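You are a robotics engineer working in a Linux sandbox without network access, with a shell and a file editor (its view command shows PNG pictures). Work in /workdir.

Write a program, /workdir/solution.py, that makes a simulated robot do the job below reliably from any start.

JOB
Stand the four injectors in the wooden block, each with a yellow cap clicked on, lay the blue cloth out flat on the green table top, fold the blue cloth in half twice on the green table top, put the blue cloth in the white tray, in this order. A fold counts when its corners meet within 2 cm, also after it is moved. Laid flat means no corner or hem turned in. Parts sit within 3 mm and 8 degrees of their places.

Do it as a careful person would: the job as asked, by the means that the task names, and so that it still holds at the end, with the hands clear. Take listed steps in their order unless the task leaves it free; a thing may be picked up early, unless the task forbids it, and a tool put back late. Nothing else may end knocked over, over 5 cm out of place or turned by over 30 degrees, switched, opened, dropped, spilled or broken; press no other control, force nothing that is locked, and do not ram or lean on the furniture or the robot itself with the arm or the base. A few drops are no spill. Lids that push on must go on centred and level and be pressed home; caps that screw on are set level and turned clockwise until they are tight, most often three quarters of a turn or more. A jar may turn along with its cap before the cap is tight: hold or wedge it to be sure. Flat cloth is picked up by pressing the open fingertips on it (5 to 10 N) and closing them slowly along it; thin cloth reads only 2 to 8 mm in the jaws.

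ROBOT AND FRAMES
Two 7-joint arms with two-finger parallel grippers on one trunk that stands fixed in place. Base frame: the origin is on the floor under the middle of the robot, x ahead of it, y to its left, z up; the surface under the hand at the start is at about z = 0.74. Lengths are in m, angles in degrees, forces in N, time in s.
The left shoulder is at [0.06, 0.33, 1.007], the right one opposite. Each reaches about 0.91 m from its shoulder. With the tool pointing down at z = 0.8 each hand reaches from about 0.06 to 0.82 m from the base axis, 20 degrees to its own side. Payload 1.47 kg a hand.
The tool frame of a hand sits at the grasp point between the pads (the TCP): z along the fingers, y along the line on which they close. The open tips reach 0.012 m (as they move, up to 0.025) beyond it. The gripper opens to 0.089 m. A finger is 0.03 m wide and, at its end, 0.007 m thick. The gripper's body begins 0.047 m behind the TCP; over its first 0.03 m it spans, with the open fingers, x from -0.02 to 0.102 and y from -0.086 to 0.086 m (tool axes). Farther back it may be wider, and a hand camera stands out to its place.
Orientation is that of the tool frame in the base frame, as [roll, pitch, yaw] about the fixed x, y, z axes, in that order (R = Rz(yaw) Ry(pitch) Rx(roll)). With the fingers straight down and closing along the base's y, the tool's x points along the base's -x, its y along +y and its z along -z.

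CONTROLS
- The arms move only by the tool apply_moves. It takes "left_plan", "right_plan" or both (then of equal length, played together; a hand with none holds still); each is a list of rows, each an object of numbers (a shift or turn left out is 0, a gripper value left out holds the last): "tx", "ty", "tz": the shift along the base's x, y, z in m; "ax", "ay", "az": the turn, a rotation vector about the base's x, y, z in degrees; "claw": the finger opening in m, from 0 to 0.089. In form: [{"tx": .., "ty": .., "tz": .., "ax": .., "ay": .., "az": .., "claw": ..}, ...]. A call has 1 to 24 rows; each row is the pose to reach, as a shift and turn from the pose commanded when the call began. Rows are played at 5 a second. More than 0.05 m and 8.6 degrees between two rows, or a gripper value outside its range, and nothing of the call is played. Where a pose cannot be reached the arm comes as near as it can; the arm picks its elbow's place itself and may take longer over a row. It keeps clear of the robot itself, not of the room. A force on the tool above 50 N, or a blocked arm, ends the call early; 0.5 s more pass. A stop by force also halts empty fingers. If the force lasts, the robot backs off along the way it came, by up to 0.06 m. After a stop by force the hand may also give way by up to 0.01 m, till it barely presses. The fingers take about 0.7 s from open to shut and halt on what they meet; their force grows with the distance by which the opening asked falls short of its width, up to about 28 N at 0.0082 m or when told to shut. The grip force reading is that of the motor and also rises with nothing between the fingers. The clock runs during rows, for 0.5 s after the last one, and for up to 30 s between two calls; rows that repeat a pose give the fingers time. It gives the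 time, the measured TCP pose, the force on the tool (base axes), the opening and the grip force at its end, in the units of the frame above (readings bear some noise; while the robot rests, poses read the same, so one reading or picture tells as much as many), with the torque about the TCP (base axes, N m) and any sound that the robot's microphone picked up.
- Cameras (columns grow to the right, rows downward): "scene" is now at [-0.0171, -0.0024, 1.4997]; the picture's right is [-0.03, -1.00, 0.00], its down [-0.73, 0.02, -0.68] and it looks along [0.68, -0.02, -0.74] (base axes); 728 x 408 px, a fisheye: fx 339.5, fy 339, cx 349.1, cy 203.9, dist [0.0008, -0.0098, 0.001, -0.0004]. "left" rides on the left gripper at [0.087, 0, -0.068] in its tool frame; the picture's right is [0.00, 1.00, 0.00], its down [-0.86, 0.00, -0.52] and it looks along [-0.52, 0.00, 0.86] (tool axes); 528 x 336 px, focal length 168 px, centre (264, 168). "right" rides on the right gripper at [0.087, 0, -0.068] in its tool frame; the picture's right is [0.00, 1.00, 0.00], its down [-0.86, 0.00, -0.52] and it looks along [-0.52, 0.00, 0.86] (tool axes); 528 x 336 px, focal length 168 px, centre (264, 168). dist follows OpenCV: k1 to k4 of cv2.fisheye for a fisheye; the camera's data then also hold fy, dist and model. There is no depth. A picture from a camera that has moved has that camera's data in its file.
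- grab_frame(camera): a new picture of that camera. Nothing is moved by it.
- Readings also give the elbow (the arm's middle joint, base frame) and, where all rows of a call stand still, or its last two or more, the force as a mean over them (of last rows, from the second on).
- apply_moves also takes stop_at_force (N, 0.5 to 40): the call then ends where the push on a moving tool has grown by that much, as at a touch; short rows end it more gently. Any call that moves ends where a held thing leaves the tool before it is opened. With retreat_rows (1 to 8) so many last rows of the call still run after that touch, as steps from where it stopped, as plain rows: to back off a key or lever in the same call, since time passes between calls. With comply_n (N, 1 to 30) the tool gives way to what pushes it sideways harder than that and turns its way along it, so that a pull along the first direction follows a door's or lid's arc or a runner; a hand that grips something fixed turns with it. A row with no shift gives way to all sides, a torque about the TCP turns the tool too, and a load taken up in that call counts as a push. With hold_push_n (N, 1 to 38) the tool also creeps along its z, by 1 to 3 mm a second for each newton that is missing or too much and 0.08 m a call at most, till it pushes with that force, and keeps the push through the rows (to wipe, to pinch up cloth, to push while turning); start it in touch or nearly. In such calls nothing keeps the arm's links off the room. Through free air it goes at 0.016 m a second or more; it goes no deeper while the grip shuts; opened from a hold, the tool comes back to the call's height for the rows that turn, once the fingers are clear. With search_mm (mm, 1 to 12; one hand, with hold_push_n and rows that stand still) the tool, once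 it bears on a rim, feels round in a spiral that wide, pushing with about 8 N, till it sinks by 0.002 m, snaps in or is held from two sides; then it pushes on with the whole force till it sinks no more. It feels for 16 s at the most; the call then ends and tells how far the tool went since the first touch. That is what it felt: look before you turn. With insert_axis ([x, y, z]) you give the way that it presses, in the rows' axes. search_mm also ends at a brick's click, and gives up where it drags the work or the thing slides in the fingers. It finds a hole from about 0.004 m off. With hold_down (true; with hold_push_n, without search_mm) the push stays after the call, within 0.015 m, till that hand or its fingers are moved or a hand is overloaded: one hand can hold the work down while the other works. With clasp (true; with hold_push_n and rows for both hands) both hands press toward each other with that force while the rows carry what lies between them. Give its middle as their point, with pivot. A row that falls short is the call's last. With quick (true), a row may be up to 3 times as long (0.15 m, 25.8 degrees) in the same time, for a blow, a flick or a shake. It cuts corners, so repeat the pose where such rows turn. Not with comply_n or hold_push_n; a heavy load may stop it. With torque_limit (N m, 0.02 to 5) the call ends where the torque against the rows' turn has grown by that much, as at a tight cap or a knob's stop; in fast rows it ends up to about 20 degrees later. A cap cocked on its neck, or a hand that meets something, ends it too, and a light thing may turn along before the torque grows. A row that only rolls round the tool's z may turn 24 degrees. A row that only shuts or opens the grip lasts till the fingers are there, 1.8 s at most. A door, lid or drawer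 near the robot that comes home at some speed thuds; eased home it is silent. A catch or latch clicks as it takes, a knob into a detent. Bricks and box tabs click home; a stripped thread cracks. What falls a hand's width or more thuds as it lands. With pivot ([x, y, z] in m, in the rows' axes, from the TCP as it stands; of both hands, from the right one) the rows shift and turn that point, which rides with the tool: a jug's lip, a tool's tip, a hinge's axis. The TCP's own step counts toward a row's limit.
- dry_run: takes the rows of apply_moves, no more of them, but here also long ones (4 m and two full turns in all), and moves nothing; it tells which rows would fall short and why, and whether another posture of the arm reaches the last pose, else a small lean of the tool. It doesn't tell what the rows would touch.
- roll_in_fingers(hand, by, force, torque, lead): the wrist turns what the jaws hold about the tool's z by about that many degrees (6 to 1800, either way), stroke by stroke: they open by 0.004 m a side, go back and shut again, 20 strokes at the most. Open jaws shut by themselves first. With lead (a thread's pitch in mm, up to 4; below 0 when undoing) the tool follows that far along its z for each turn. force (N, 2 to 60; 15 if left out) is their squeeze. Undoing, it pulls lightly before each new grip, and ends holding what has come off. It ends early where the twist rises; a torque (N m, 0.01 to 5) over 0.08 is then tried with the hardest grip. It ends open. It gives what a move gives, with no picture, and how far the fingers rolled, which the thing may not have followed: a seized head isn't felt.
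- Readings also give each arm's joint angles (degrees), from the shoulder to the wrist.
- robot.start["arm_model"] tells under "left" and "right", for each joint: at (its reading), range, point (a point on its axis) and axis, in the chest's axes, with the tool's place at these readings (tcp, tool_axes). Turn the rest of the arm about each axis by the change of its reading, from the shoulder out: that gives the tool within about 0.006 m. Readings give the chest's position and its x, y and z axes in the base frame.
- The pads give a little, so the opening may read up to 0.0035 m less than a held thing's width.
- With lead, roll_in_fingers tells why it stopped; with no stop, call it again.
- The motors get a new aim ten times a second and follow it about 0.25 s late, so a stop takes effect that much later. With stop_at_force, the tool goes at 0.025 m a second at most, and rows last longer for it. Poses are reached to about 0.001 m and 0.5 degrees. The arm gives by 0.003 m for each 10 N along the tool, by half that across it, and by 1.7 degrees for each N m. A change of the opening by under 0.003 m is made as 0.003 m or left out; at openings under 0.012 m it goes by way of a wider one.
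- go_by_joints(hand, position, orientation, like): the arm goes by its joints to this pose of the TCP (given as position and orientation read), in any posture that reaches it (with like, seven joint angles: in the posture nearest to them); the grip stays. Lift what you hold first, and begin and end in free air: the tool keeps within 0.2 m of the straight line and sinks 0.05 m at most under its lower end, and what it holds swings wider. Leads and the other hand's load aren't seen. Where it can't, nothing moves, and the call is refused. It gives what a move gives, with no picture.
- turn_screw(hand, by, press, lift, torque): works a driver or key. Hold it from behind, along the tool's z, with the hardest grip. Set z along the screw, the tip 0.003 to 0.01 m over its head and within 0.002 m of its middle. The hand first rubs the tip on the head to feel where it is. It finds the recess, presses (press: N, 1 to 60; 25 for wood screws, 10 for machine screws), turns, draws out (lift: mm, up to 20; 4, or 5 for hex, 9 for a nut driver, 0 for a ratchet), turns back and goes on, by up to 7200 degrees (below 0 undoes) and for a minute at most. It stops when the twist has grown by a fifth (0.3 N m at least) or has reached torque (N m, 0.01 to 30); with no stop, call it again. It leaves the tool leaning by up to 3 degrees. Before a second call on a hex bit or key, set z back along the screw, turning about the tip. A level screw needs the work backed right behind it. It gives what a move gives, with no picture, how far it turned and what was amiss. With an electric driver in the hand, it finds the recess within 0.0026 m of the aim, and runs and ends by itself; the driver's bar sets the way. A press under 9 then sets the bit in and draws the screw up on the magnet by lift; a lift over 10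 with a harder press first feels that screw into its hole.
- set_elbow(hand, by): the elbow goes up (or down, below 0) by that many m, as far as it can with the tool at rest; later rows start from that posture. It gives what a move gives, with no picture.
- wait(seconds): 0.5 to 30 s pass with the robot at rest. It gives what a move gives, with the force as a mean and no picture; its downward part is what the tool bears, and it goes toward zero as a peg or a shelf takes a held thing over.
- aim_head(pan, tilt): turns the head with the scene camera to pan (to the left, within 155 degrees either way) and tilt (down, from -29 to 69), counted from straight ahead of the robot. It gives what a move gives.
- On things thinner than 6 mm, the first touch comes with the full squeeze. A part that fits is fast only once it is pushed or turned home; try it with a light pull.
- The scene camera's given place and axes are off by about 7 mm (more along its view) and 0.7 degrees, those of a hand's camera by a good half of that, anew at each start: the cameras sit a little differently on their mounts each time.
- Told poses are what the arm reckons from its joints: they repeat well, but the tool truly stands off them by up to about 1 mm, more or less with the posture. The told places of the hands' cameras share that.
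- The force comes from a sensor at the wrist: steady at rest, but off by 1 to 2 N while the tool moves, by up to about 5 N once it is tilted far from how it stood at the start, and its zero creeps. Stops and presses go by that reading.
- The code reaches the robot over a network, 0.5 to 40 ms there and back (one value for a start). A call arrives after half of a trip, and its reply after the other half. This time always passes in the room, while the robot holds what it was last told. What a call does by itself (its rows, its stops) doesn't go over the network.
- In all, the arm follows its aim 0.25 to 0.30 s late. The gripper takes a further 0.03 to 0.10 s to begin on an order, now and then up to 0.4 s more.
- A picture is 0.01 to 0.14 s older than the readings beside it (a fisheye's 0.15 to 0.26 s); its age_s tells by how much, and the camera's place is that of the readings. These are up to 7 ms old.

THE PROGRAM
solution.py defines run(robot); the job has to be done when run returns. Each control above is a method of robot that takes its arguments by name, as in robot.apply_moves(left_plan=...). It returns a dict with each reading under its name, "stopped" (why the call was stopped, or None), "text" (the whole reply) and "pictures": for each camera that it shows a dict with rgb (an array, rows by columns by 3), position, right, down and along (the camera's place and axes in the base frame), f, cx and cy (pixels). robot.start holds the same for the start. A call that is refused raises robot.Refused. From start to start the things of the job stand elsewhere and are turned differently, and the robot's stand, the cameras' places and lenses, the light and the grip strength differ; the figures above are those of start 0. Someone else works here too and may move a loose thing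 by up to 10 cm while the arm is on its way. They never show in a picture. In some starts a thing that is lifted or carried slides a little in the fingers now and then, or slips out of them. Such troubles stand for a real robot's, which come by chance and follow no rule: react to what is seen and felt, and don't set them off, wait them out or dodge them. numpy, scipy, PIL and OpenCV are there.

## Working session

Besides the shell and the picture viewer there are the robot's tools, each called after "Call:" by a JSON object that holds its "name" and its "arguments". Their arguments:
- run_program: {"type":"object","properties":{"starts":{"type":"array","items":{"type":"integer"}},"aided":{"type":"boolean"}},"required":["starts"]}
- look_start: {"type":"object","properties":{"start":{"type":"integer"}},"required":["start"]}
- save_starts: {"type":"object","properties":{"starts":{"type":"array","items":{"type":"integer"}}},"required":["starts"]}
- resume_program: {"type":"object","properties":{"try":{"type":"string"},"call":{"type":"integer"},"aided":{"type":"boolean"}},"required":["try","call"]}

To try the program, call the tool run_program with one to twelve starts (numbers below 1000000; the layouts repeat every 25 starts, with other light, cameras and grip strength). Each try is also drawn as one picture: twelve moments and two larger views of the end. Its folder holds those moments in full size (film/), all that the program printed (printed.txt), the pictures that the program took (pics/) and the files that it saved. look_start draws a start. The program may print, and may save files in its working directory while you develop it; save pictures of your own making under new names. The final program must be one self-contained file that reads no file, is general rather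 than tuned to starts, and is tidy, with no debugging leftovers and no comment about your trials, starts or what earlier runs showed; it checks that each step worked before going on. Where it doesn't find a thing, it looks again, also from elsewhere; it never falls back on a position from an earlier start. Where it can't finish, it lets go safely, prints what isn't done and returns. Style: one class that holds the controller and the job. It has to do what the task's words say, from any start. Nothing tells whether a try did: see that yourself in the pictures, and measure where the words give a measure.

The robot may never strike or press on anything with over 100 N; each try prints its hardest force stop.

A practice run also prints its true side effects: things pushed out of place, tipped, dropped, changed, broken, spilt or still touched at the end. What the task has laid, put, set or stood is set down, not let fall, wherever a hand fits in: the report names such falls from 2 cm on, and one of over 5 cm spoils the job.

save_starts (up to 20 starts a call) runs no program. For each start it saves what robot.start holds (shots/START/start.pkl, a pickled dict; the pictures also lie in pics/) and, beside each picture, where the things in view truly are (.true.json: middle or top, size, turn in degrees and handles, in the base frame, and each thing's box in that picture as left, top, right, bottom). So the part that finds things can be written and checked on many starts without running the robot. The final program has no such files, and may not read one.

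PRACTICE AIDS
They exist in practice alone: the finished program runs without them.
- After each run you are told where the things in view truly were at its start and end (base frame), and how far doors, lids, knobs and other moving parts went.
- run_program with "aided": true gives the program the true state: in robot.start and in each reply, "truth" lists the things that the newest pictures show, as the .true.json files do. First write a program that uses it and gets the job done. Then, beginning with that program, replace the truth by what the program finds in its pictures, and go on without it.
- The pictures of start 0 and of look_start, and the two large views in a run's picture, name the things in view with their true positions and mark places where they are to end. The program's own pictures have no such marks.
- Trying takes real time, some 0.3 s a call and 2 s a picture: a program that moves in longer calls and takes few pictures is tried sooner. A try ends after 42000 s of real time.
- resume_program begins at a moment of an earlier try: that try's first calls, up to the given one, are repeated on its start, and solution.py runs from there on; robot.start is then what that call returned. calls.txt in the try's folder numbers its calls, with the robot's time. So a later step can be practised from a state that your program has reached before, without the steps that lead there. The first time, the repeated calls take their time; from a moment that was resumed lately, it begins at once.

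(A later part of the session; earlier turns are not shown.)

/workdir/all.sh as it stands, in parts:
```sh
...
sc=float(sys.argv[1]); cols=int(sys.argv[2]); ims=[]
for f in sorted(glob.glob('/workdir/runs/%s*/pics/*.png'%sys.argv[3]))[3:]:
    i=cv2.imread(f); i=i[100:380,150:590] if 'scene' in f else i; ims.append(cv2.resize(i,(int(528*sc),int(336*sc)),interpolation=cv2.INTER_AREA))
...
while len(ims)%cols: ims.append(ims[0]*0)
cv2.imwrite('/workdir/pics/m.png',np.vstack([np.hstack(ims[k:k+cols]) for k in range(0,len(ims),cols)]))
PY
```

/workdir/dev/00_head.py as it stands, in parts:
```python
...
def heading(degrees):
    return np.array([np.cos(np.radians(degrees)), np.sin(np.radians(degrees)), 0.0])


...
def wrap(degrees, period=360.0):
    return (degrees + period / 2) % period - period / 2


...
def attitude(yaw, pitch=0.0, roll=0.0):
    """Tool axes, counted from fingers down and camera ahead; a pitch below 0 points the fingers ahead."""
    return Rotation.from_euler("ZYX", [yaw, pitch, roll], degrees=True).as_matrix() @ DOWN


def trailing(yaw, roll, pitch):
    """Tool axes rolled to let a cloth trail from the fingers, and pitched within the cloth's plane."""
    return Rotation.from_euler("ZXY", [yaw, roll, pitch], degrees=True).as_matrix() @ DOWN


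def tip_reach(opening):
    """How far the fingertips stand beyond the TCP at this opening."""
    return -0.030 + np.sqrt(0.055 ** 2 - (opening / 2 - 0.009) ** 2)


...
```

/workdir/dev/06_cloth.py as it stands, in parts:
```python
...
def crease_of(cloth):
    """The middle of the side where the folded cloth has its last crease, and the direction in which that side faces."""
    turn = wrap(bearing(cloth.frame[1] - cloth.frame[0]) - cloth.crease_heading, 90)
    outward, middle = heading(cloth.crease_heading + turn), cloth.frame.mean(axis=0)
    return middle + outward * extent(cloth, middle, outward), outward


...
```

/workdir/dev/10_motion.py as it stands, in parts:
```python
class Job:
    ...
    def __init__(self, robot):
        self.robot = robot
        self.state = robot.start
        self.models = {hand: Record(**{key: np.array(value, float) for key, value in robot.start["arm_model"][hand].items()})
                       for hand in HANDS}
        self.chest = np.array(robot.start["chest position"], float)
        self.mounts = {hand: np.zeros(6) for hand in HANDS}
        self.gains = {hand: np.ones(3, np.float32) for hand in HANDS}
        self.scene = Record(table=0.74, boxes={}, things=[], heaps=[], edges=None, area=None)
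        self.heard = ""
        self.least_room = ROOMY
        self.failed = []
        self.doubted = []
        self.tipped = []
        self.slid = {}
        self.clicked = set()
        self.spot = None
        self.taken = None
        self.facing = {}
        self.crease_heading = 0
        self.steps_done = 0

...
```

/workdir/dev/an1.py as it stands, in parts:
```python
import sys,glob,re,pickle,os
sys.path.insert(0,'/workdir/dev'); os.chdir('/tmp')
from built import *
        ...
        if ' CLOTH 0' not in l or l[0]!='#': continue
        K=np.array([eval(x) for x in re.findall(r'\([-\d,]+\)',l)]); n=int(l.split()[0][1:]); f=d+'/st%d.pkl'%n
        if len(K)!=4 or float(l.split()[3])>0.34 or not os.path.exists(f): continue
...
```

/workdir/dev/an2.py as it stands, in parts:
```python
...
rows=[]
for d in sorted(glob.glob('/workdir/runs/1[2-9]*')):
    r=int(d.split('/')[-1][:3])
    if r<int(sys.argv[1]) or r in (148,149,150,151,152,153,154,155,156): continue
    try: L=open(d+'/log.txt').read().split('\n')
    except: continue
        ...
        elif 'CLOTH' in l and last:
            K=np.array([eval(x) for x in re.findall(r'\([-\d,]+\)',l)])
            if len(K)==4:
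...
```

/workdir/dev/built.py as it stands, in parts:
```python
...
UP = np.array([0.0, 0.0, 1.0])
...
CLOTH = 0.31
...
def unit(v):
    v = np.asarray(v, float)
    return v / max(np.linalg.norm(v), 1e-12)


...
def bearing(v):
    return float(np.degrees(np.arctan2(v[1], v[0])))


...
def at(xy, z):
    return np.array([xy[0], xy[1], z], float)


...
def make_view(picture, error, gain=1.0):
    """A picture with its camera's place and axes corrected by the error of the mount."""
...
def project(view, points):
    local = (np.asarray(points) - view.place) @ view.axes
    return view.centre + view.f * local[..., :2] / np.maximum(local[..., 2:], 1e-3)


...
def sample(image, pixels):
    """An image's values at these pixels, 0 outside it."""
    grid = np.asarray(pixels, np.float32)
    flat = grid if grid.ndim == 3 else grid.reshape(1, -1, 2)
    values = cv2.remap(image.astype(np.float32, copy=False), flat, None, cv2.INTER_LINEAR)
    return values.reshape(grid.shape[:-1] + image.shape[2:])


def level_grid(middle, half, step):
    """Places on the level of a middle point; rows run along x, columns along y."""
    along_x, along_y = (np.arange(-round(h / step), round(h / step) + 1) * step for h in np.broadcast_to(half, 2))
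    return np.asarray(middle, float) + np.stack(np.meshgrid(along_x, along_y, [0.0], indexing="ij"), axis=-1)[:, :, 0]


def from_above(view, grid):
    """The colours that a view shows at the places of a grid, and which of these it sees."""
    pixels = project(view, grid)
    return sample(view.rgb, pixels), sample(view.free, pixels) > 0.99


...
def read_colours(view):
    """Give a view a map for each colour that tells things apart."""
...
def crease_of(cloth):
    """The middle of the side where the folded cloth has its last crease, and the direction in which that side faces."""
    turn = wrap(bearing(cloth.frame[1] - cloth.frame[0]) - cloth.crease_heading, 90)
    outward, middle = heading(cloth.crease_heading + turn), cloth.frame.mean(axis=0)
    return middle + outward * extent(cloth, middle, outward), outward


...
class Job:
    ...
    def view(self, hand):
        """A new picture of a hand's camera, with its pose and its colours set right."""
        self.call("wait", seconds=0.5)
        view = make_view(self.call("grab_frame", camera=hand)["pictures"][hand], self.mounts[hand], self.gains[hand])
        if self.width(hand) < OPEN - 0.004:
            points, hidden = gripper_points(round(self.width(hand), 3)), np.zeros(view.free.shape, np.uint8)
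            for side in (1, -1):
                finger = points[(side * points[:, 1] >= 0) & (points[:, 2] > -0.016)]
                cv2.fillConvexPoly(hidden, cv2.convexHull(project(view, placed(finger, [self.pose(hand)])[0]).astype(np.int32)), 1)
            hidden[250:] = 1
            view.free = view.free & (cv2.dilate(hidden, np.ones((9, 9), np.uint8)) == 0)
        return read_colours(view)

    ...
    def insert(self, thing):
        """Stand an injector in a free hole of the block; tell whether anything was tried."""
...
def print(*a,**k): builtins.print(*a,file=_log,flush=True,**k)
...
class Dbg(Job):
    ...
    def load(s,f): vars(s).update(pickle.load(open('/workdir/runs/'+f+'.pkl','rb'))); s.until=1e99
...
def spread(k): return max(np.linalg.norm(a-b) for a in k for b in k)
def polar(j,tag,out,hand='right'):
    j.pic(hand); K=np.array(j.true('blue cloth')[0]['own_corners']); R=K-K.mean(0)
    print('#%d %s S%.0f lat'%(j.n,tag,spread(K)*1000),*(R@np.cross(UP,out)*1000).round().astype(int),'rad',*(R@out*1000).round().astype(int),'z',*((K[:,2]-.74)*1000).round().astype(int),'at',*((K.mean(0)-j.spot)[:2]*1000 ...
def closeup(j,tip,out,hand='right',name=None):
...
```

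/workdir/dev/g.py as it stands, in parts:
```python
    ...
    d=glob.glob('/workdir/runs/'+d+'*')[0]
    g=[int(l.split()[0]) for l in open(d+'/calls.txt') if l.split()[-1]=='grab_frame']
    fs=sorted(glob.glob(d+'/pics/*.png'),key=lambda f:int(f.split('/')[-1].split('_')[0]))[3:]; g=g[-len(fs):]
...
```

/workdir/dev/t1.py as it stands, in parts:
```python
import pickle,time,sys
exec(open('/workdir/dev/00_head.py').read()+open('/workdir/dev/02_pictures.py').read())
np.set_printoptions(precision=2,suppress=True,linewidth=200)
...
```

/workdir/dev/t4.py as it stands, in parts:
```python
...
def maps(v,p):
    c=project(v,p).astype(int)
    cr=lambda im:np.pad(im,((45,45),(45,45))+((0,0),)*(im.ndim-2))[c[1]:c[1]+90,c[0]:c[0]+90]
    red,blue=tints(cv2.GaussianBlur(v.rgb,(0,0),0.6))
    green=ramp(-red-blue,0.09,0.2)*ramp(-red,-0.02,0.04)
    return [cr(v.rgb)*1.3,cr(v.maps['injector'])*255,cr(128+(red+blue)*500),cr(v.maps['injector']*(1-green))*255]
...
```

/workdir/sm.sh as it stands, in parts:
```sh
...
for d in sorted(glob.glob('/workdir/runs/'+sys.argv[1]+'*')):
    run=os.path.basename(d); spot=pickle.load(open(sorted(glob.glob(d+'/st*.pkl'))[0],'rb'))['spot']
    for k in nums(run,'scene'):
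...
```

```bash
cd /workdir && ls runs/156_start251/pics/ | tail -4; cat runs/156_start251/pics/282_left.json; cat > dev/an3.py <<'EOF'
import sys,glob,re,pickle,os,json
sys.path.insert(0,'/workdir/dev'); os.chdir('/tmp')
from built import *
import builtins; print=builtins.print
ims=[]
for r in sys.argv[1:]:
  for d in sorted(glob.glob('/workdir/runs/%s*'%r)):
    g=[int(l.split()[0]) for l in open(d+'/calls.txt') if l.split()[-1]=='grab_frame']
    fs=sorted(glob.glob(d+'/pics/*.png'),key=lambda f:int(f.split('/')[-1].split('_')[0]))[3:]; F=dict(zip(g[-len(fs):],fs))
    N=[l for l in open(d+'/log.txt') if ' nudge ' in l]
    if not N: continue
    l=N[-1]; n=int(l.split()[0][1:]); st=pickle.load(open(sorted(glob.glob(d+'/st*.pkl'),key=os.path.getmtime)[-1],'rb'))
    st=max((pickle.load(open(f,'rb')) for f in glob.glob(d+'/st*.pkl')),key=lambda s:s['spot'] is not None)
    K=np.array([eval(x) for x in re.findall(r'\([-\d,]+\)',l)])/1000+st['spot']
    p=json.load(open(F[n][:-4]+'.json')); p['rgb']=cv2.imread(F[n])[...,::-1]
    v=make_view(p,st['mounts']['left'],st['gains']['left'])
    G=level_grid(at(K.mean(0)+[0.02,0.025,0],K[:,2].mean()),0.06,0.0006); im=from_above(v,G)[0]; blue=im[...,2]>im[...,0]*1.3
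    b=im[...,2]; md=np.median(b[blue]); o=np.clip(128+(b/md-1)*500,0,255); o[~blue]=255; o=np.dstack([o]*3).astype(np.uint8)
    for k in K: cv2.circle(o,tuple(int(x) for x in ((k-G[0,0])[1::-1]/0.0006).round()),2,(0,0,255),-1)
    o=o[::-1,::-1].copy(); cv2.putText(o,'%s S%.0f'%(d[-12:].replace('_start',':'),spread(K)*1000),(2,12),0,0.4,(255,0,0),1); ims.append(o)
while len(ims)%6: ims.append(ims[0]*0)
cv2.imwrite('/workdir/pics/m.png',np.vstack([np.hstack(ims[k:k+6]) for k in range(0,len(ims),6)]))
EOF
python3 dev/an3.py 147 156
```

```text
292_left.json
292_left.png
295_left.json
295_left.png
{"position": [0.6976, 0.1925, 1.11], "right": [0.5024, -0.8646, 0.0043], "down": [-0.8646, -0.5024, 0.0104], "along": [-0.0069, -0.009, -0.9999], "f": 167.5, "cx": 264.0, "cy": 168.0, "age_s": 0.094}
```

View /workdir/pics/m.png

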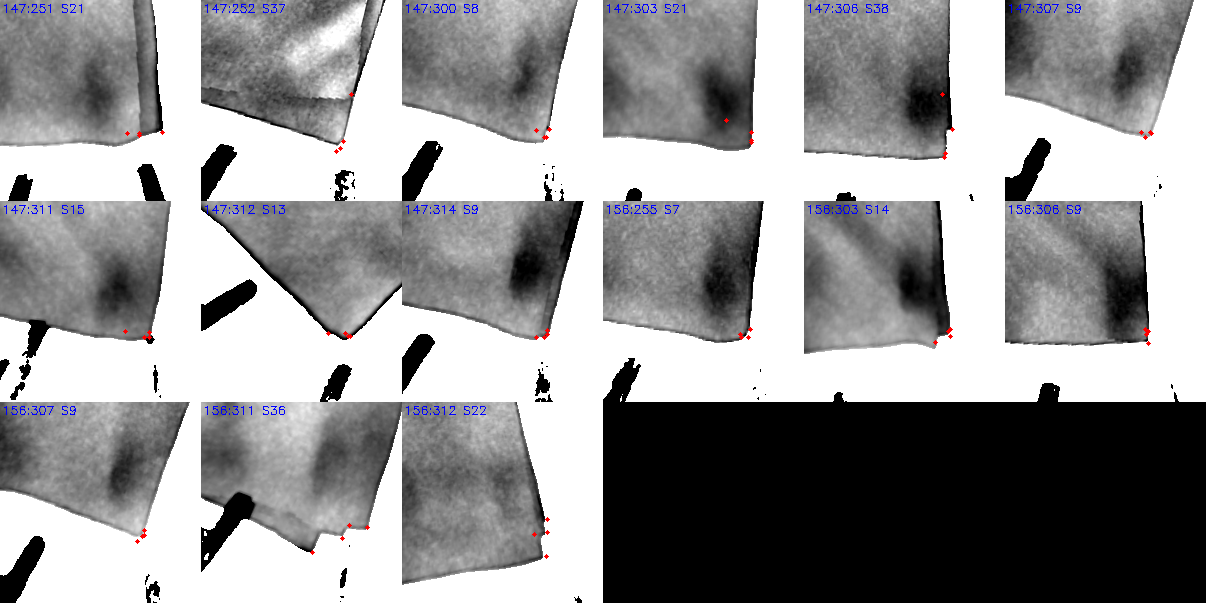

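```bash
cd /workdir && cat > dev/an4.py <<'EOF'
import sys,glob,re,pickle,os,json
sys.path.insert(0,'/workdir/dev'); os.chdir('/tmp')
from built import *
import builtins; print=builtins.print
ims=[]
for r in sys.argv[1:]:
  for d in sorted(glob.glob('/workdir/runs/%s*'%r)):
    g=[int(l.split()[0]) for l in open(d+'/calls.txt') if l.split()[-1]=='grab_frame']
    fs=sorted(glob.glob(d+'/pics/*.png'),key=lambda f:int(f.split('/')[-1].split('_')[0]))[3:]; F=dict(zip(g[-len(fs):],fs))
    for l in open(d+'/log.txt'):
        if ' CLOTH 0.2' not in l: continue
        K=np.array([eval(x) for x in re.findall(r'\([-\d,]+\)',l)])/1000
        if len(K)!=4 or K[:,1].min()<0.17: continue
        n=int(l.split()[0][1:]); st=pickle.load(open(d+'/st%d.pkl'%n,'rb')); K=K+st['spot']
        p=json.load(open(F[n][:-4]+'.json')); p['rgb']=cv2.imread(F[n])[...,::-1]
        v=make_view(p,st['mounts']['left'],st['gains']['left'])
        G=level_grid(at(st['outline'].mean(0),0.75),0.12,0.0012); im=from_above(v,G)[0]; blue=im[...,2]>im[...,0]*1.3
        b=im[...,2]; md=np.median(b[blue]); o=np.clip(128+(b/md-1)*300,0,255); o[~blue]=255; o=np.dstack([o]*3).astype(np.uint8)
        for k in K: cv2.circle(o,tuple(int(x) for x in ((k-G[0,0])[1::-1]/0.0012).round()),2,(0,0,255),-1)
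        o=o[::-1,::-1].copy(); cv2.putText(o,'%s S%.0f %s'%(d[-12:].replace('_start',':'),spread(K)*1000,l.split()[5]),(2,12),0,0.4,(255,0,0),1); ims.append(o); break
while len(ims)%7: ims.append(ims[0]*0)
cv2.imwrite('/workdir/pics/m.png',np.vstack([np.hstack(ims[k:k+7]) for k in range(0,len(ims),7)]))
EOF
python3 dev/an4.py 147 156
```

```text
(no output)
```

View /workdir/pics/m.png

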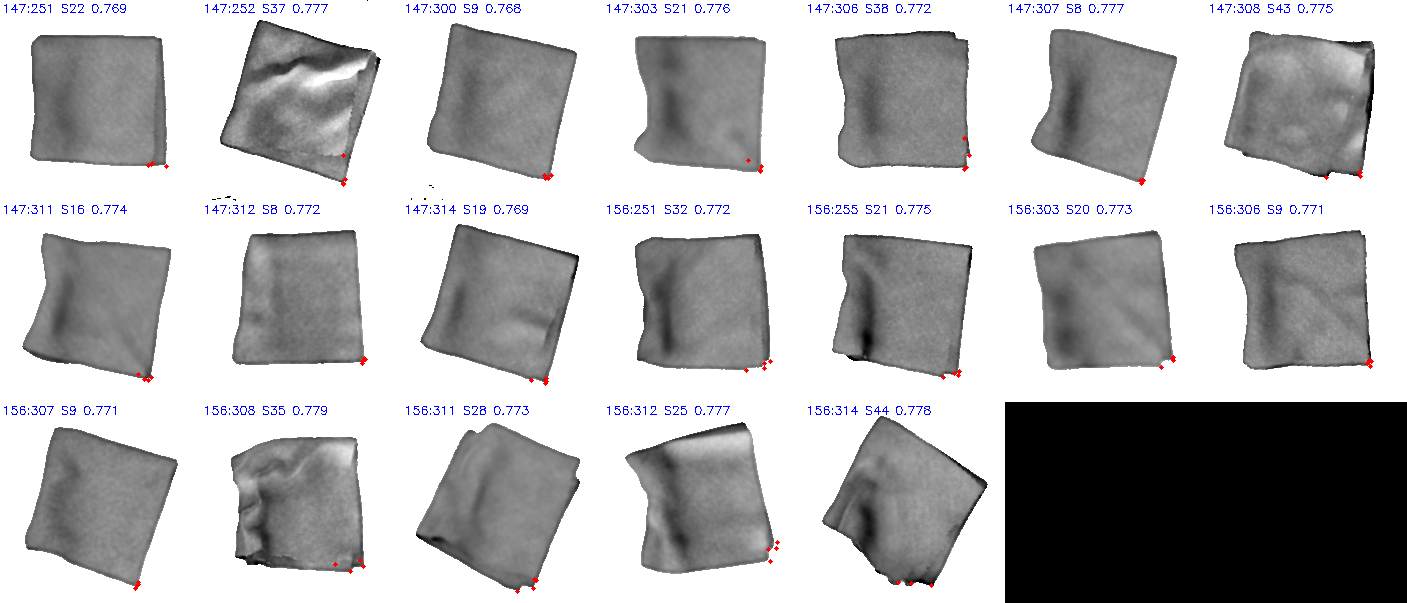

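```bash
cd /workdir && cat > dev/an5.py <<'EOF'
import sys,glob,re,pickle,os,json
sys.path.insert(0,'/workdir/dev'); os.chdir('/tmp')
from built import *
import builtins; print=builtins.print
def mk(st,head):
    c=Record(outline=st['outline'],crease_heading=head); box=cv2.boxPoints(cv2.minAreaRect(c.outline[:,:2].astype(np.float32))); m=c.outline.mean(0); c.middle=m
    c.frame=np.array(sorted((at(k,m[2]) for k in box),key=lambda k:bearing(k-m))); sides=[unit(b-a) for a,b in zip(c.frame,np.roll(c.frame,-1,axis=0))]
    c.corners=np.array([c.outline[np.argmax(c.outline@(b-a))] for b,a in zip(np.roll(sides,1,axis=0),sides)]); return c
D=[]
for d in sorted(glob.glob('/workdir/runs/1[2-9]*')):
    if not os.path.exists(d+'/log.txt'): continue
    L=open(d+'/log.txt').read().split('\n')
    if not any(' nudge (' in l for l in L): continue
    g=[int(l.split()[0]) for l in open(d+'/calls.txt') if l.split()[-1]=='grab_frame']
    fs=sorted(glob.glob(d+'/pics/*.png'),key=lambda f:int(f.split('/')[-1].split('_')[0]))[3:]; F=dict(zip(g[-len(fs):],fs))
    k=0
    for l in L:
        if ' CLOTH 0' in l: last=int(l.split()[0][1:]); k=0
        if ' nudge (' in l:
            k+=1; n=int(l.split()[0][1:])
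            if k!=2 or n not in F or 'left' not in F[n]: continue
            st=pickle.load(open(d+'/st%d.pkl'%last,'rb'))
            if 'outline' not in st: continue
            K=np.array([eval(x) for x in re.findall(r'\([-\d,]+\)',l)])/1000+st['spot']
            p=json.load(open(F[n][:-4]+'.json')); p['rgb']=cv2.imread(F[n])[...,::-1]
            D.append(dict(name=d[-12:].replace('_start',':'),pic=p,mount=st['mounts']['left'],gain=st['gains']['left'],K=K,cloth=vars(mk(st,65))))
print(len(D)); pickle.dump(D,open('/tmp/close.pkl','wb'))
EOF
python3 dev/an5.py; sed -n 1,119p dev/02_pictures.py | grep -n "def \|cloth" 
```

```text
50
5:def gripper_mask():
13:def make_view(picture, error, gain=1.0):
22:def project(view, points):
27:def rays(view, pixels):
32:def on_level(view, pixels, z):
38:def sample(image, pixels):
46:def level_grid(middle, half, step):
52:def from_above(view, grid):
58:def tints(rgb):
64:def is_green(rgb):
69:def table_matches(views, middle):
96:def mount_error(pictures, middle):
105:        def misfit(trial):
```

```bash
cd /workdir && sed -n 36,57p dev/02_pictures.py; grep -n '"cloth"\|cloth=' dev/04_finding.py; cat > dev/an6.py <<'EOF'
import sys,glob,re,pickle,os,json
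sys.path.insert(0,'/workdir/dev'); os.chdir('/tmp')
from built import *
import builtins; print=builtins.print
def hems(view, cloth):
    outward = crease_of(cloth)[1]
    along, steps = np.cross(outward, UP), np.arange(-0.025, 0.085, 0.001)
    grid = min(cloth.corners, key=lambda corner: corner @ (outward + along)) + UP * 0.003 + steps[:, None, None] * outward + steps[:, None] * along
    mask = ndimage.binary_opening(sample(view.maps["cloth"], project(view, grid)) > 0.5, iterations=2)
    shade, inner, out = np.log(from_above(view, grid)[0][..., 2] + 1), ndimage.binary_erosion(mask, iterations=4, border_value=1), []
    show=shade
    for shade, mask, inner in ((shade, mask, inner), (shade.T, mask.T, inner.T)):
        top, side = np.argmax(mask[:, :70].any(axis=1)), np.argmax(mask[:70].any(axis=0))
        slope = (ndimage.gaussian_filter1d(shade, 1.2, axis=0, order=1)) * inner
        slope = slope - ndimage.median_filter(slope, (15, 1))
        starts, skews, run = np.meshgrid(np.arange(9, 55), np.linspace(-0.5, 0.3, 17), np.arange(5, 36), indexing="ij")
        contrast = np.abs(ndimage.map_coordinates(slope, [top + starts + skews * run, side + run], order=1).mean(axis=2))
        i,j=np.unravel_index(contrast.argmax(),contrast.shape)
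        out.append((9+i,contrast.max()*1000,contrast.max()/np.median(contrast)))
    rows,cols=np.nonzero(mask); notch=np.hypot(rows-top,cols-side).min()
    return out,notch,show,mask.T,grid
D=pickle.load(open('/tmp/close.pkl','rb')); ims=[]
for d in sorted(D,key=lambda d:spread(d['K'])):
    v=read_colours(make_view(d['pic'],d['mount'],d['gain'])); c=Record(**d['cloth']); K=d['K']; K=K[np.argsort(K[:,2],kind='stable')]
    out,notch,sh,mask,G=hems(v,c); o=crease_of(c)[1]; u=K@o*1000; w=K@np.cross(o,UP)*1000
    print(d['name'],'S%.0f'%(spread(K)*1000),'u',*(u-u.min()).round().astype(int),'v',*(w-w.min()).round().astype(int),'|',*['%d c%.0f r%.0f'%x for x in out],'n%.0f'%notch)
    im=np.clip(128+(sh-np.median(sh[mask]))*500,0,255); im[~mask]=255; im=cv2.resize(np.dstack([im]*3).astype(np.uint8),(143,143))
    for k in K: cv2.circle(im,(int((k-G[0,0])@np.cross(o,UP)*1300),int((k-G[0,0])@o*1300)),1,(0,0,255),-1)
    cv2.putText(im,'%s S%.0f'%(d['name'],spread(K)*1000),(2,12),0,0.4,(255,0,0),1); ims.append(im)
while len(ims)%10: ims.append(ims[0]*0)
cv2.imwrite('/workdir/pics/m.png',np.vstack([np.hstack(ims[k:k+10]) for k in range(0,len(ims),10)]))
EOF
python3 dev/an6.py
```

```text
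def sample(image, pixels):
    """An image's values at these pixels, 0 outside it."""
    grid = np.asarray(pixels, np.float32)
    flat = grid if grid.ndim == 3 else grid.reshape(1, -1, 2)
    values = cv2.remap(image.astype(np.float32, copy=False), flat, None, cv2.INTER_LINEAR)
    return values.reshape(grid.shape[:-1] + image.shape[2:])


def level_grid(middle, half, step):
    """Places on the level of a middle point; rows run along x, columns along y."""
    along_x, along_y = (np.arange(-round(h / step), round(h / step) + 1) * step for h in np.broadcast_to(half, 2))
    return np.asarray(middle, float) + np.stack(np.meshgrid(along_x, along_y, [0.0], indexing="ij"), axis=-1)[:, :, 0]


def from_above(view, grid):
    """The colours that a view shows at the places of a grid, and which of these it sees."""
    pixels = project(view, grid)
    return sample(view.rgb, pixels), sample(view.free, pixels) > 0.99


23:                 "cloth": ramp(blue, -0.05, 0.3) * ramp(-red, 0.03, 0.12),
143:304 S6 u 3 1 0 1 v 2 1 3 0 | 10 c6 r4 29 c5 r4 n3
138:257 S7 u 6 2 0 3 v 3 4 6 0 | 12 c5 r5 9 c6 r4 n6
143:307 S7 u 4 2 0 5 v 2 0 6 0 | 31 c10 r7 48 c7 r5 n6
156:255 S7 u 6 0 0 4 v 2 0 6 0 | 30 c10 r5 48 c7 r4 n6
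143:308 S8 u 2 6 0 1 v 6 0 4 2 | 27 c6 r4 44 c7 r5 n3
147:300 S8 u 8 0 1 2 v 3 6 0 0 | 29 c9 r5 37 c6 r4 n4
143:310 S8 u 0 6 6 3 v 3 0 0 5 | 26 c13 r7 29 c7 r5 n6
156:306 S9 u 2 0 0 1 v 8 7 0 5 | 25 c18 r10 16 c6 r5 n4
150:312 S9 u 2 0 1 0 v 7 2 0 0 | 9 c7 r4 16 c7 r5 n4
147:314 S9 u 1 0 1 6 v 6 4 1 0 | 21 c16 r7 21 c6 r4 n4
147:307 S9 u 6 3 1 0 v 2 0 4 3 | 26 c9 r5 43 c6 r5 n4
156:307 S9 u 3 0 1 1 v 0 5 4 8 | 24 c20 r12 50 c6 r5 n2
143:303 S10 u 0 1 0 4 v 0 2 5 4 | 29 c11 r8 51 c5 r5 n6
143:302 S11 u 4 3 0 6 v 3 2 9 0 | 9 c9 r5 52 c5 r4 n7
150:252 S11 u 3 3 4 0 v 0 5 3 9 | 27 c10 r4 46 c8 r5 n6
138:262 S11 u 4 7 0 2 v 5 0 9 7 | 10 c7 r5 47 c9 r5 n7
138:256 S12 u 4 4 2 0 v 0 5 6 9 | 26 c8 r5 22 c6 r4 n4
150:303 S13 u 0 3 8 3 v 10 7 0 9 | 11 c9 r8 52 c4 r4 n10
147:312 S13 u 11 4 0 1 v 0 7 8 7 | 26 c5 r3 9 c6 r5 n4
143:309 S14 u 2 2 0 7 v 6 4 8 0 | 9 c21 r12 9 c5 r4 n7
156:303 S14 u 1 0 0 10 v 6 7 3 0 | 25 c12 r8 25 c4 r4 n8
147:311 S15 u 14 0 3 0 v 2 3 0 0 | 37 c11 r7 17 c5 r6 n2
138:256 S16 u 10 0 1 1 v 0 8 9 11 | 17 c6 r4 9 c13 r13 n4
143:310 S18 u 11 4 0 7 v 0 6 7 14 | 9 c12 r7 9 c31 r19 n5
143:306 S18 u 17 13 0 13 v 0 6 6 6 | 12 c8 r17 39 c8 r34 n1
150:307 S18 u 0 16 7 5 v 15 6 2 0 | 10 c11 r8 39 c6 r3 n5
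143:311 S19 u 17 0 1 11 v 3 0 4 8 | 11 c28 r28 54 c27 r18 n4
138:262 S19 u 0 17 9 3 v 9 1 0 6 | 19 c7 r4 9 c9 r7 n6
143:300 S20 u 14 10 0 15 v 14 17 9 0 | 35 c7 r11 27 c6 r9 n3
150:300 S20 u 0 5 10 6 v 17 3 0 2 | 13 c2 r6 26 c8 r24 n1
150:308 S21 u 20 6 0 6 v 0 0 7 4 | 9 c7 r5 24 c5 r4 n8
147:251 S21 u 0 21 14 14 v 2 1 1 0 | 9 c10 r13 35 c4 r11 n5
147:303 S21 u 15 0 0 0 v 13 6 1 0 | 29 c8 r6 17 c4 r5 n4
147:251 S22 u 0 19 16 18 v 1 2 2 0 | 28 c5 r6 31 c8 r9 n1
156:312 S22 u 9 0 1 5 v 14 22 14 0 | 9 c17 r10 34 c6 r3 n6
156:303 S22 u 0 7 8 19 v 2 19 0 13 | 9 c10 r8 9 c10 r7 n4
156:307 S23 u 10 3 0 0 v 21 14 0 1 | 54 c5 r5 19 c6 r5 n2
156:312 S25 u 0 7 12 22 v 1 19 0 12 | 10 c6 r4 29 c5 r4 n4
156:306 S26 u 10 2 9 0 v 25 0 2 3 | 11 c5 r4 34 c5 r5 n3
143:312 S26 u 9 0 2 11 v 13 21 17 0 | 16 c24 r23 10 c7 r6 n10
150:251 S28 u 17 21 0 15 v 2 0 18 3 | 18 c11 r9 53 c4 r3 n7
150:314 S28 u 15 0 5 7 v 0 21 16 26 | 30 c9 r4 25 c18 r12 n14
150:314 S29 u 3 0 15 16 v 0 24 11 25 | 10 c22 r8 13 c13 r8 n4
150:251 S30 u 23 0 20 14 v 3 22 0 5 | 17 c8 r5 9 c7 r7 n3
150:306 S31 u 21 0 1 7 v 0 22 20 23 | 39 c7 r6 25 c8 r6 n18
156:311 S33 u 23 9 0 3 v 24 1 0 2 | 10 c6 r4 9 c6 r5 n4
156:311 S36 u 24 11 10 0 v 0 15 24 27 | 30 c7 r5 24 c6 r7 n21
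147:252 S37 u 2 1 0 3 v 0 2 7 35 | 19 c10 r6 30 c49 r20 n3
147:306 S38 u 0 4 5 6 v 17 3 0 38 | 19 c9 r6 40 c7 r5 n5
147:252 S44 u 10 0 0 0 v 0 5 10 42 | 36 c7 r5 37 c30 r13 n5
```

View /workdir/pics/m.png

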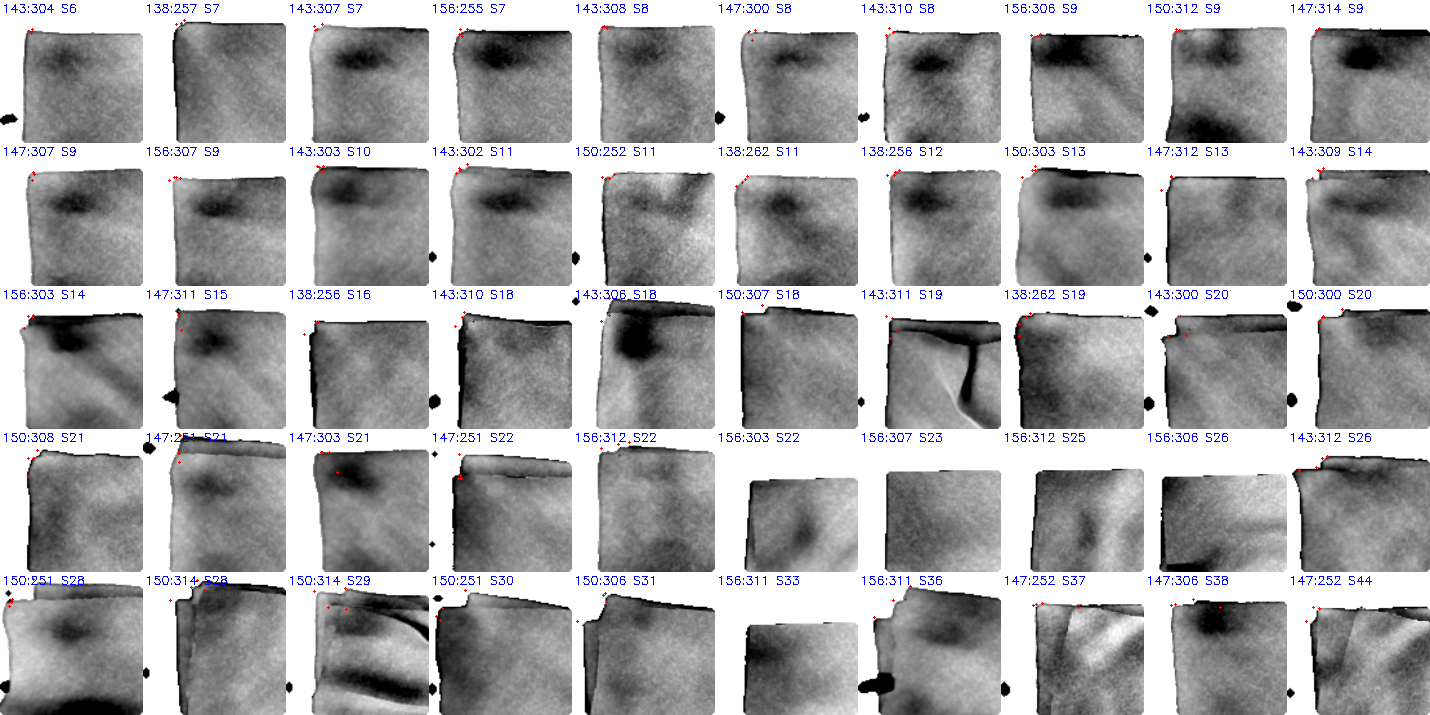

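```bash
cd /workdir && cp dev/keep_15_ctx19.txt dev/15_folding.py && cp dev/keep_14_ctx19.txt dev/14_cloth.py && python3 - <<'EOF'
p='dev/10_motion.py'; s=open(p).read()
s=s.replace("        self.crease_heading = 0\n",""); open(p,'w').write(s)
p='dev/06_cloth.py'; s=open(p).read()
s=s.replace('''"""The middle of the side where the folded cloth has its last crease, and the direction in which that side faces."""
    turn = wrap(bearing(cloth.frame[1] - cloth.frame[0]) - cloth.crease_heading, 90)
    outward, middle = heading(cloth.crease_heading + turn), cloth.frame.mean(axis=0)''','''"""The middle of the folded cloth's far left side, and the direction in which that side faces."""
    outward, middle = heading(wrap(bearing(cloth.frame[1] - cloth.frame[0]) - 65, 90) + 65), cloth.frame.mean(axis=0)''')
open(p,'w').write(s)
p='dev/00_head.py'; s=open(p).read()
s=s.replace('''def trailing(yaw, roll, pitch):
    """Tool axes rolled to let a cloth trail from the fingers, and pitched within the cloth's plane."""
    return Rotation.from_euler("ZXY", [yaw, roll, pitch], degrees=True)''','''def trailing(yaw, roll):
    """Tool axes rolled to let a cloth trail from the fingers."""
    return Rotation.from_euler("ZX", [yaw, roll], degrees=True)''')
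a=s.index('def trailing'); b=s.index('def tip_reach'); s=s[:a]+s[b:]
open(p,'w').write(s)
p='dev/14_cloth.py'; s=open(p).read()
s=s.replace("step=0.03, roll=0.0, slant=0.0):","step=0.03, roll=0.0):").replace("trailing(yaw, roll, slant)","attitude(yaw, 0, roll)"); open(p,'w').write(s)
p='dev/15_folding.py'; s=open(p).read()
s=s.replace("trailing(-45, -roll)","attitude(-45, 0, -roll)"); open(p,'w').write(s)
EOF
grep -n trailing dev/[01]*.py; ./b.sh dev/e51.py
cat >> dev/an6.py <<'EOF'
EOF
python3 - <<'EOF'
s=open('/workdir/dev/an6.py').read()
s=s.replace("    rows,cols=np.nonzero(mask); notch=np.hypot(rows-top,cols-side).min()\n","""    outline = max(cv2.findContours(np.ascontiguousarray(mask, np.uint8), cv2.RETR_EXTERNAL, cv2.CHAIN_APPROX_NONE)[0], key=len)
    notch=0
    for a,b,c,depth in cv2.convexityDefects(outline, cv2.convexHull(outline, returnPoints=False))[:,0]:
        length=np.linalg.norm(outline[a]-outline[b])
        if depth/256>max(1.5,0.11*length) and np.linalg.norm(outline[c,0]-[side,top])<45: notch=max(notch,length)
""").replace("    print(d['name'],'S%.0f'%(spread(K)*1000),'u'","    print('%s S%.0f n%.0f'%(d['name'],spread(K)*1000,notch),end=' | ')\n    if 0: print(d['name'],'S%.0f'%(spread(K)*1000),'u'")
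open('/workdir/dev/an6.py','w').write(s)
EOF
python3 dev/an6.py; echo; python3 dev/an1.py 136 1 | cut -c3- | grep -v '^15[56]' | cut -d'(' -f1 | sed 's/ n[0-9]* S/ S/' | paste - - 
```

```text
143:304 S6 n0 | 138:257 S7 n0 | 143:307 S7 n0 | 156:255 S7 n0 | 143:308 S8 n0 | 147:300 S8 n0 | 143:310 S8 n0 | 156:306 S9 n0 | 150:312 S9 n0 | 147:314 S9 n0 | 147:307 S9 n0 | 156:307 S9 n0 | 143:303 S10 n0 | 143:302 S11 n0 | 150:252 S11 n0 | 138:262 S11 n0 | 138:256 S12 n0 | 150:303 S13 n0 | 147:312 S13 n0 | 143:309 S14 n13 | 156:303 S14 n11 | 147:311 S15 n0 | 138:256 S16 n10 | 143:310 S18 n10 | 143:306 S18 n0 | 150:307 S18 n20 | 143:311 S19 n0 | 138:262 S19 n9 | 143:300 S20 n19 | 150:300 S20 n19 | 150:308 S21 n0 | 147:251 S21 n0 | 147:303 S21 n0 | 147:251 S22 n18 | 156:312 S22 n15 | 156:303 S22 n0 | 156:307 S23 n0 | 156:312 S25 n0 | 156:306 S26 n0 | 143:312 S26 n27 | 150:251 S28 n26 | 150:314 S28 n16 | 150:314 S29 n21 | 150:251 S30 n25 | 150:306 S31 n28 | 156:311 S33 n0 | 156:311 S36 n36 | 147:252 S37 n0 | 147:306 S38 n17 | 147:252 S44 n11 | 
143:304 S7 m12 len154 wid162 rw159 notch4 sh249 	143:307 S7 m10 len156 wid163 rw161 notch4 sh252 
147:307 S8 m29 len154 wid159 rw159 notch4 sh225 	147:312 S8 m35 len155 wid160 rw160 notch4 sh234 
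143:310 S8 m13 len153 wid160 rw159 notch6 sh243 	150:312 S8 m27 len145 wid160 rw160 notch5 sh225 
147:300 S9 m10 len154 wid162 rw162 notch4 sh250 	147:314 S9 m12 len157 wid161 rw161 notch5 sh255 
143:303 S10 m10 len154 wid162 rw160 notch3 sh258 	143:308 S10 m15 len154 wid163 rw160 notch5 sh239 
143:302 S11 m10 len156 wid162 rw162 notch6 sh255 	150:252 S11 m28 len148 wid164 rw164 notch5 sh230 
138:262 S11 m15 len151 wid162 rw161 notch6 sh244 	138:256 S12 m18 len154 wid162 rw162 notch3 sh247 
150:303 S13 m19 len150 wid164 rw164 notch9 sh242 	143:309 S14 m10 len158 wid163 rw163 notch7 sh254 
147:311 S16 m14 len155 wid161 rw161 notch3 sh236 	143:310 S17 m9 len152 wid161 rw160 notch5 sh242 
143:303 S18 m16 len156 wid160 rw160 notch3 sh253 	143:306 S18 m10 len164 wid159 rw158 notch6 sh257 
150:303 S19 m20 len151 wid164 rw164 notch11 sh234 	143:307 S19 m9 len157 wid163 rw161 notch6 sh251 
147:314 S19 m8 len157 wid162 rw162 notch5 sh254 	147:303 S21 m20 len154 wid164 rw164 notch7 sh236 
147:251 S22 m14 len162 wid158 rw158 notch3 sh256 	143:309 S23 m9 len157 wid165 rw165 notch9 sh252 
143:302 S24 m10 len159 wid162 rw161 notch8 sh253 	150:300 S26 m32 len156 wid165 rw163 notch17 sh234 
143:306 S27 m18 len162 wid160 rw158 notch3 sh252 	150:251 S28 m22 len155 wid166 rw163 notch18 sh238 
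150:314 S29 m27 len150 wid165 rw165 notch5 sh227 	150:306 S30 m36 len154 wid174 rw174 notch14 sh233 
150:251 S31 m23 len151 wid169 rw164 notch17 sh225 	150:314 S35 m28 len145 wid163 rw163 notch6 sh214 
147:252 S37 m7 len157 wid164 rw164 notch3 sh259 	150:307 S37 m43 len139 wid174 rw171 notch18 sh210 
147:306 S38 m14 len158 wid166 rw166 notch6 sh254 	147:308 S43 m19 len166 wid171 rw171 notch9 sh262 
150:255 S46 m38 len137 wid158 rw158 notch4 sh196 	138:257 S49 m20 len167 wid178 rw178 notch22 sh268 
150:311 S62 m17 len174 wid172 rw165 notch25 sh264 	
```

```bash
cd /workdir && cat sp.sh; ./sp.sh 143 | cut -c1-900; ./sp.sh 156 | cut -c1-300
```

```text
#!/bin/bash
python3 - "$@" <<'PY'
import sys,glob,re
for r in sys.argv[1:]:
  for d in sorted(glob.glob('/workdir/runs/%s*'%r)):
    out=[]
    for l in open(d+'/log.txt'):
        l=l.strip()
        if 'CLOTH' in l and l[0]=='#': sh=l.split()[3]
        elif l.startswith('flat'): out.append(' %d/%d'%(float(sh)*100,float(l.split()[1])*1000))
        elif ' drag ' in l: out.append('d')
        elif ' pinch ' in l: out.append('P' if 'left' in l and 'right' in l else 'p')
        elif l.startswith('taut') and out[-1]!='L': out.append('L')
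        elif l.startswith('mis1'): out.append(' FOLD\n   ')
    print(d[-3:],''.join(out).rstrip())
PY
300  20/157d 29/155d 48/106d 51/97d 51/122d 54/80PL 83/40d 79/31PL 92/19d 100/10d 101/10d 102/8P FOLD
    23/155pp 44/133d 55/126d 56/127d 63/100d 58/94d 64/124d 59/80d 55/78PpL 65/73d 65/77d 68/48d 73/53PpL 83/34d 79/22PL 89/26d 87/28d 94/38d 90/24ddd 96/25d 92/18d 93/32d 94/23ddd 97/38d 91/22ddd 101/13d 101/14d 102/8P FOLD
    28/143p 31/169d 40/160d 37/143d 56/101d 66/82d 68/81PpL 91/13d 98/23d 97/11d 99/17d 96/18d
302  24/152d 68/140d 55/63d 68/46d 73/51d 74/69PpL 92/15d 100/16d 102/6P FOLD
   p
303  23/157d 58/101d 58/80d 69/80d 65/99d 80/80d 92/52PL 93/16d 93/16d 99/17d 103/4P FOLD
   p
304  22/165d 48/112d 43/113d 58/97d 59/89d 62/105PL 92/24d 98/16d 102/8d 103/8P FOLD
   p
306  30/133d 56/99d 67/170d 79/77PL 91/39d 95/24d 99/21d 100/12d 100/8P FOLD
    52/151p 35/153d 41/126d 43/141d 48/119d 56/116d 55/79d 67/68PL 73/49PL 72/43d 76/38d 75/40d 73/42d 75/35PL 75/42PL 83/47d 87/32d 87/41ddd 93/29d 87/24ddd 101/8d 101/10d 102/7P FOLD
   p
307  23/167d 42/98d 67/52d 72/37d 86/53d 88/34PpL 90/25d 95/28d 103/7P FOLD
   p
308  20/157d 36/127d 60/96d 72/64d 86/64PL 96/15d 101/14d 103/7P FOLD
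   p
309  20/150d 30/116d 53/148d 72/73d 80/78PpL 76/124d 72/109d 74/122PL 97/11d 97/10d 102/10d 102/8P FOLD
   p
310  23/143d 45/76d 64/79d 73/79d 76/58PpL 67/79d 69/61d 76/74d 83/112PL 97/35d 94/23d 98/17d 102/9P FOLD
    27/153p 38/129d 42/122d 45/117d 45/123d 53/101d 41/117PL 52/90d 55/88d 52/76d 37/115d 45/125d 50/101PL 52/81d 54/79d 59/100d 59/93d 48/73d 48/87d 62/89PL 63/92d 63/64d 53/71d 60/65d 69/61d 68/56PpL 91/43d 92/24d 93/30d 101/6P FOLD
   p
311  19/153d 38/107d 62/66d 62/93d 76/87d 81/40d 82/32d 99/26d 103/7d 103/6P FOLD
    28/147pp 32/167d 36/162d 39/161d 42/157d 41/149d 39/138d 39/154PL 44/152d 45/152 45/152d 47/145d 44/136d 46/142PL 90/27d 97/33d 92/19d 96/27d 92/19ddd 96/23d 92/25d 97/26d 93/19ddd 101/14d 100/13d 102/15d 100/11ddd 104/8d 104/9d 104/8P FOLD
    27/150p 40/142d 42/112d 43/110d 46/134d 52/136d 51/113d 49/110d 48/121d 54/120d 54/103p 38/146d 47/124d 50/121d 66/75d 66/79d 70/59d 73/67d 77/51PL 78/55d 78/42d
312  24/136d 65/112d 54/108d 79/59d 73/66d 70/57PL 88/28d 89/26d 93/34d 90/26ddd 101/14d 102/14d 101/15d 101/14ddd 103/8d 103/9d 104/5P FOLD
    27/150pp 32/171d 34/157d 37/165d 39/151d 37/153d 39/146d 40/146PL 49/147d 50/142d 49/141d 55/124d 55/123d 55/123PL 43/130d 45/120d 47/125d 48/125d 38/113d 38/126PL 42/174d 45/200d 37/125d 40/180d 41/237d 42/160PL 89/23d 84/56d 97/8P FOLD
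    28/146p 33/160d 35/150d 33/181d
314  25/139d 57/126d 51/79d 62/67d 69/76d 86/42P 23/162d 23/177d 27/157d 37/129d 47/146d 47/143PL 90/20d 93/23d 102/6P FOLD
    28/139p 26/164d 29/151d 32/152d 41/155d 38/134d 47/120PL 40/173d 45/192d 42/193d 43/164d 34/134d 36/150d 45/159d 45/167PL 46/172d 39/180d 41/134d 41/159d 48/223d 46/184PL 60/123d 56/98d 70/106d 70/114d 75/134PL 74/127d 74/136PpL 87/41d 86/34d 91/19ddd 97/21d 96/17d 97/22d 97/16ddd 101/7P FOLD
251  29/133d 85/93PpL 91/27d 101/14d 102/7P FOLD
   p
252  24/153d 69/144d 58/87d 66/60d 70/58d 83/36PL 96/18d 102/7d 103/8d 103/8P FOLD
255  29/124d 73/113d 78/56PL 93/15d 92/20d 99/17d 97/18d 100/18ddd 103/6P FOLD
   p
256  30/131d 50/78d 62/154d 73/73d 85/53d 97/43d 95/28d 101/7P FOLD
300  21/158d 28/154d 50/76d 52/93d 57/86d 58/87PL 96/20d 98/20d 99/18d 99/21d 103/6P FOLD
303  23/158d 56/87d 51/87d 68/71d 69/56d 69/93PL 77/54d 76/50d 80/75d 82/52PpL 93/31d 98/11d 102/6P FOLD
   p
306  30/134d 57/99d 64/145d 79/81PL 91/16d 91/16d 94/24d 100/17d 97/20ddd 103/7d 103/10d 104/7P FOLD
   p
307  23/167d 46/79d 73/85d 84/72d 77/104d 76/75d 71/84d 79/103PL 95/16d 97/25d 103/4P FOLD
   p
308  20/158d 31/133d 54/76d 72/59d 80/60d 76/83PpL 86/59d 87/68d 92/44d 98/15d 99/14d 102/7P FOLD
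   p
311  19/152d 37/104d 62/85d 50/95d 64/62d 67/45PL 97/17d 99/23d 103/8d 103/6P FOLD
   p
312  24/136d 65/90d 53/123d 73/111PL 96/19d 101/18d 104/6P FOLD
   p
314  25/139d 35/98d 59/114d 43/99d 52/195d 71/45d 75/50PL 88/20d 88/31d 95/36d 90/26ddd 102/10d 102/11d 104/8P FOLD
   pdddddddp
```

```bash
cd /workdir && for d in runs/143_start{300,306,310,311,312,314}; do echo $d; grep -A4 'mis2' $d/log.txt | grep " pinch {'right" | cut -c1-100; done; cat > /tmp/m.py <<'EOF'
import glob,cv2,numpy as np,re
rows=[]
for s,k in (('311',0),('312',0),('310',0),('314',0),('300',0),('300',1)):
    d='/workdir/runs/143_start'+s; ns=[]; f=-1
    for l in open(d+'/log.txt'):
        if 'mis1' in l: f+=1
        if ' CLOTH 0' in l: n=int(l.split()[0][1:])
        if l.startswith('  flat') and f==k: ns.append(n)
    ims=[cv2.resize(cv2.imread(d+'/c%04d.png'%n),(165,137),interpolation=cv2.INTER_AREA) for n in ns[:9]]
    rows.append(np.hstack(ims))
cv2.imwrite('/workdir/pics/m.png',np.vstack(rows))
EOF
python3 /tmp/m.py
```

```text
runs/143_start300
  #925 pinch {'right': (array([-0.107,  0.003,  0.014]), -8, 0.0016)}
  #932 pinch {'right': (array([-0.107,  0.006,  0.014]), -8, 0.008)}
  #1585 pinch {'right': (array([-0.05 , -0.069,  0.014]), 74, 0.0038)}
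runs/143_start306
runs/143_start310
  #1094 pinch {'right': (array([-0.034, -0.071,  0.014]), 89, 0.0027)}
runs/143_start311
  #1014 pinch {'right': (array([-0.104,  0.02 ,  0.012]), 6, 0.0013)}
  #1021 pinch {'right': (array([-0.103,  0.023,  0.012]), 6, 0.0038)}
  #1684 pinch {'right': (array([-0.115, -0.006,  0.011]), 10, 0.0026)}
runs/143_start312
  #1331 pinch {'right': (array([-0.098,  0.007,  0.012]), 7, 0.0008)}
  #1338 pinch {'right': (array([-0.097,  0.011,  0.013]), 7, 0.0043)}
  #1943 pinch {'right': (array([-0.03 , -0.067,  0.015]), 89, 0.0023)}
runs/143_start314
  #1219 pinch {'right': (array([-0.034, -0.066,  0.014]), 90, 0.0022)}
```

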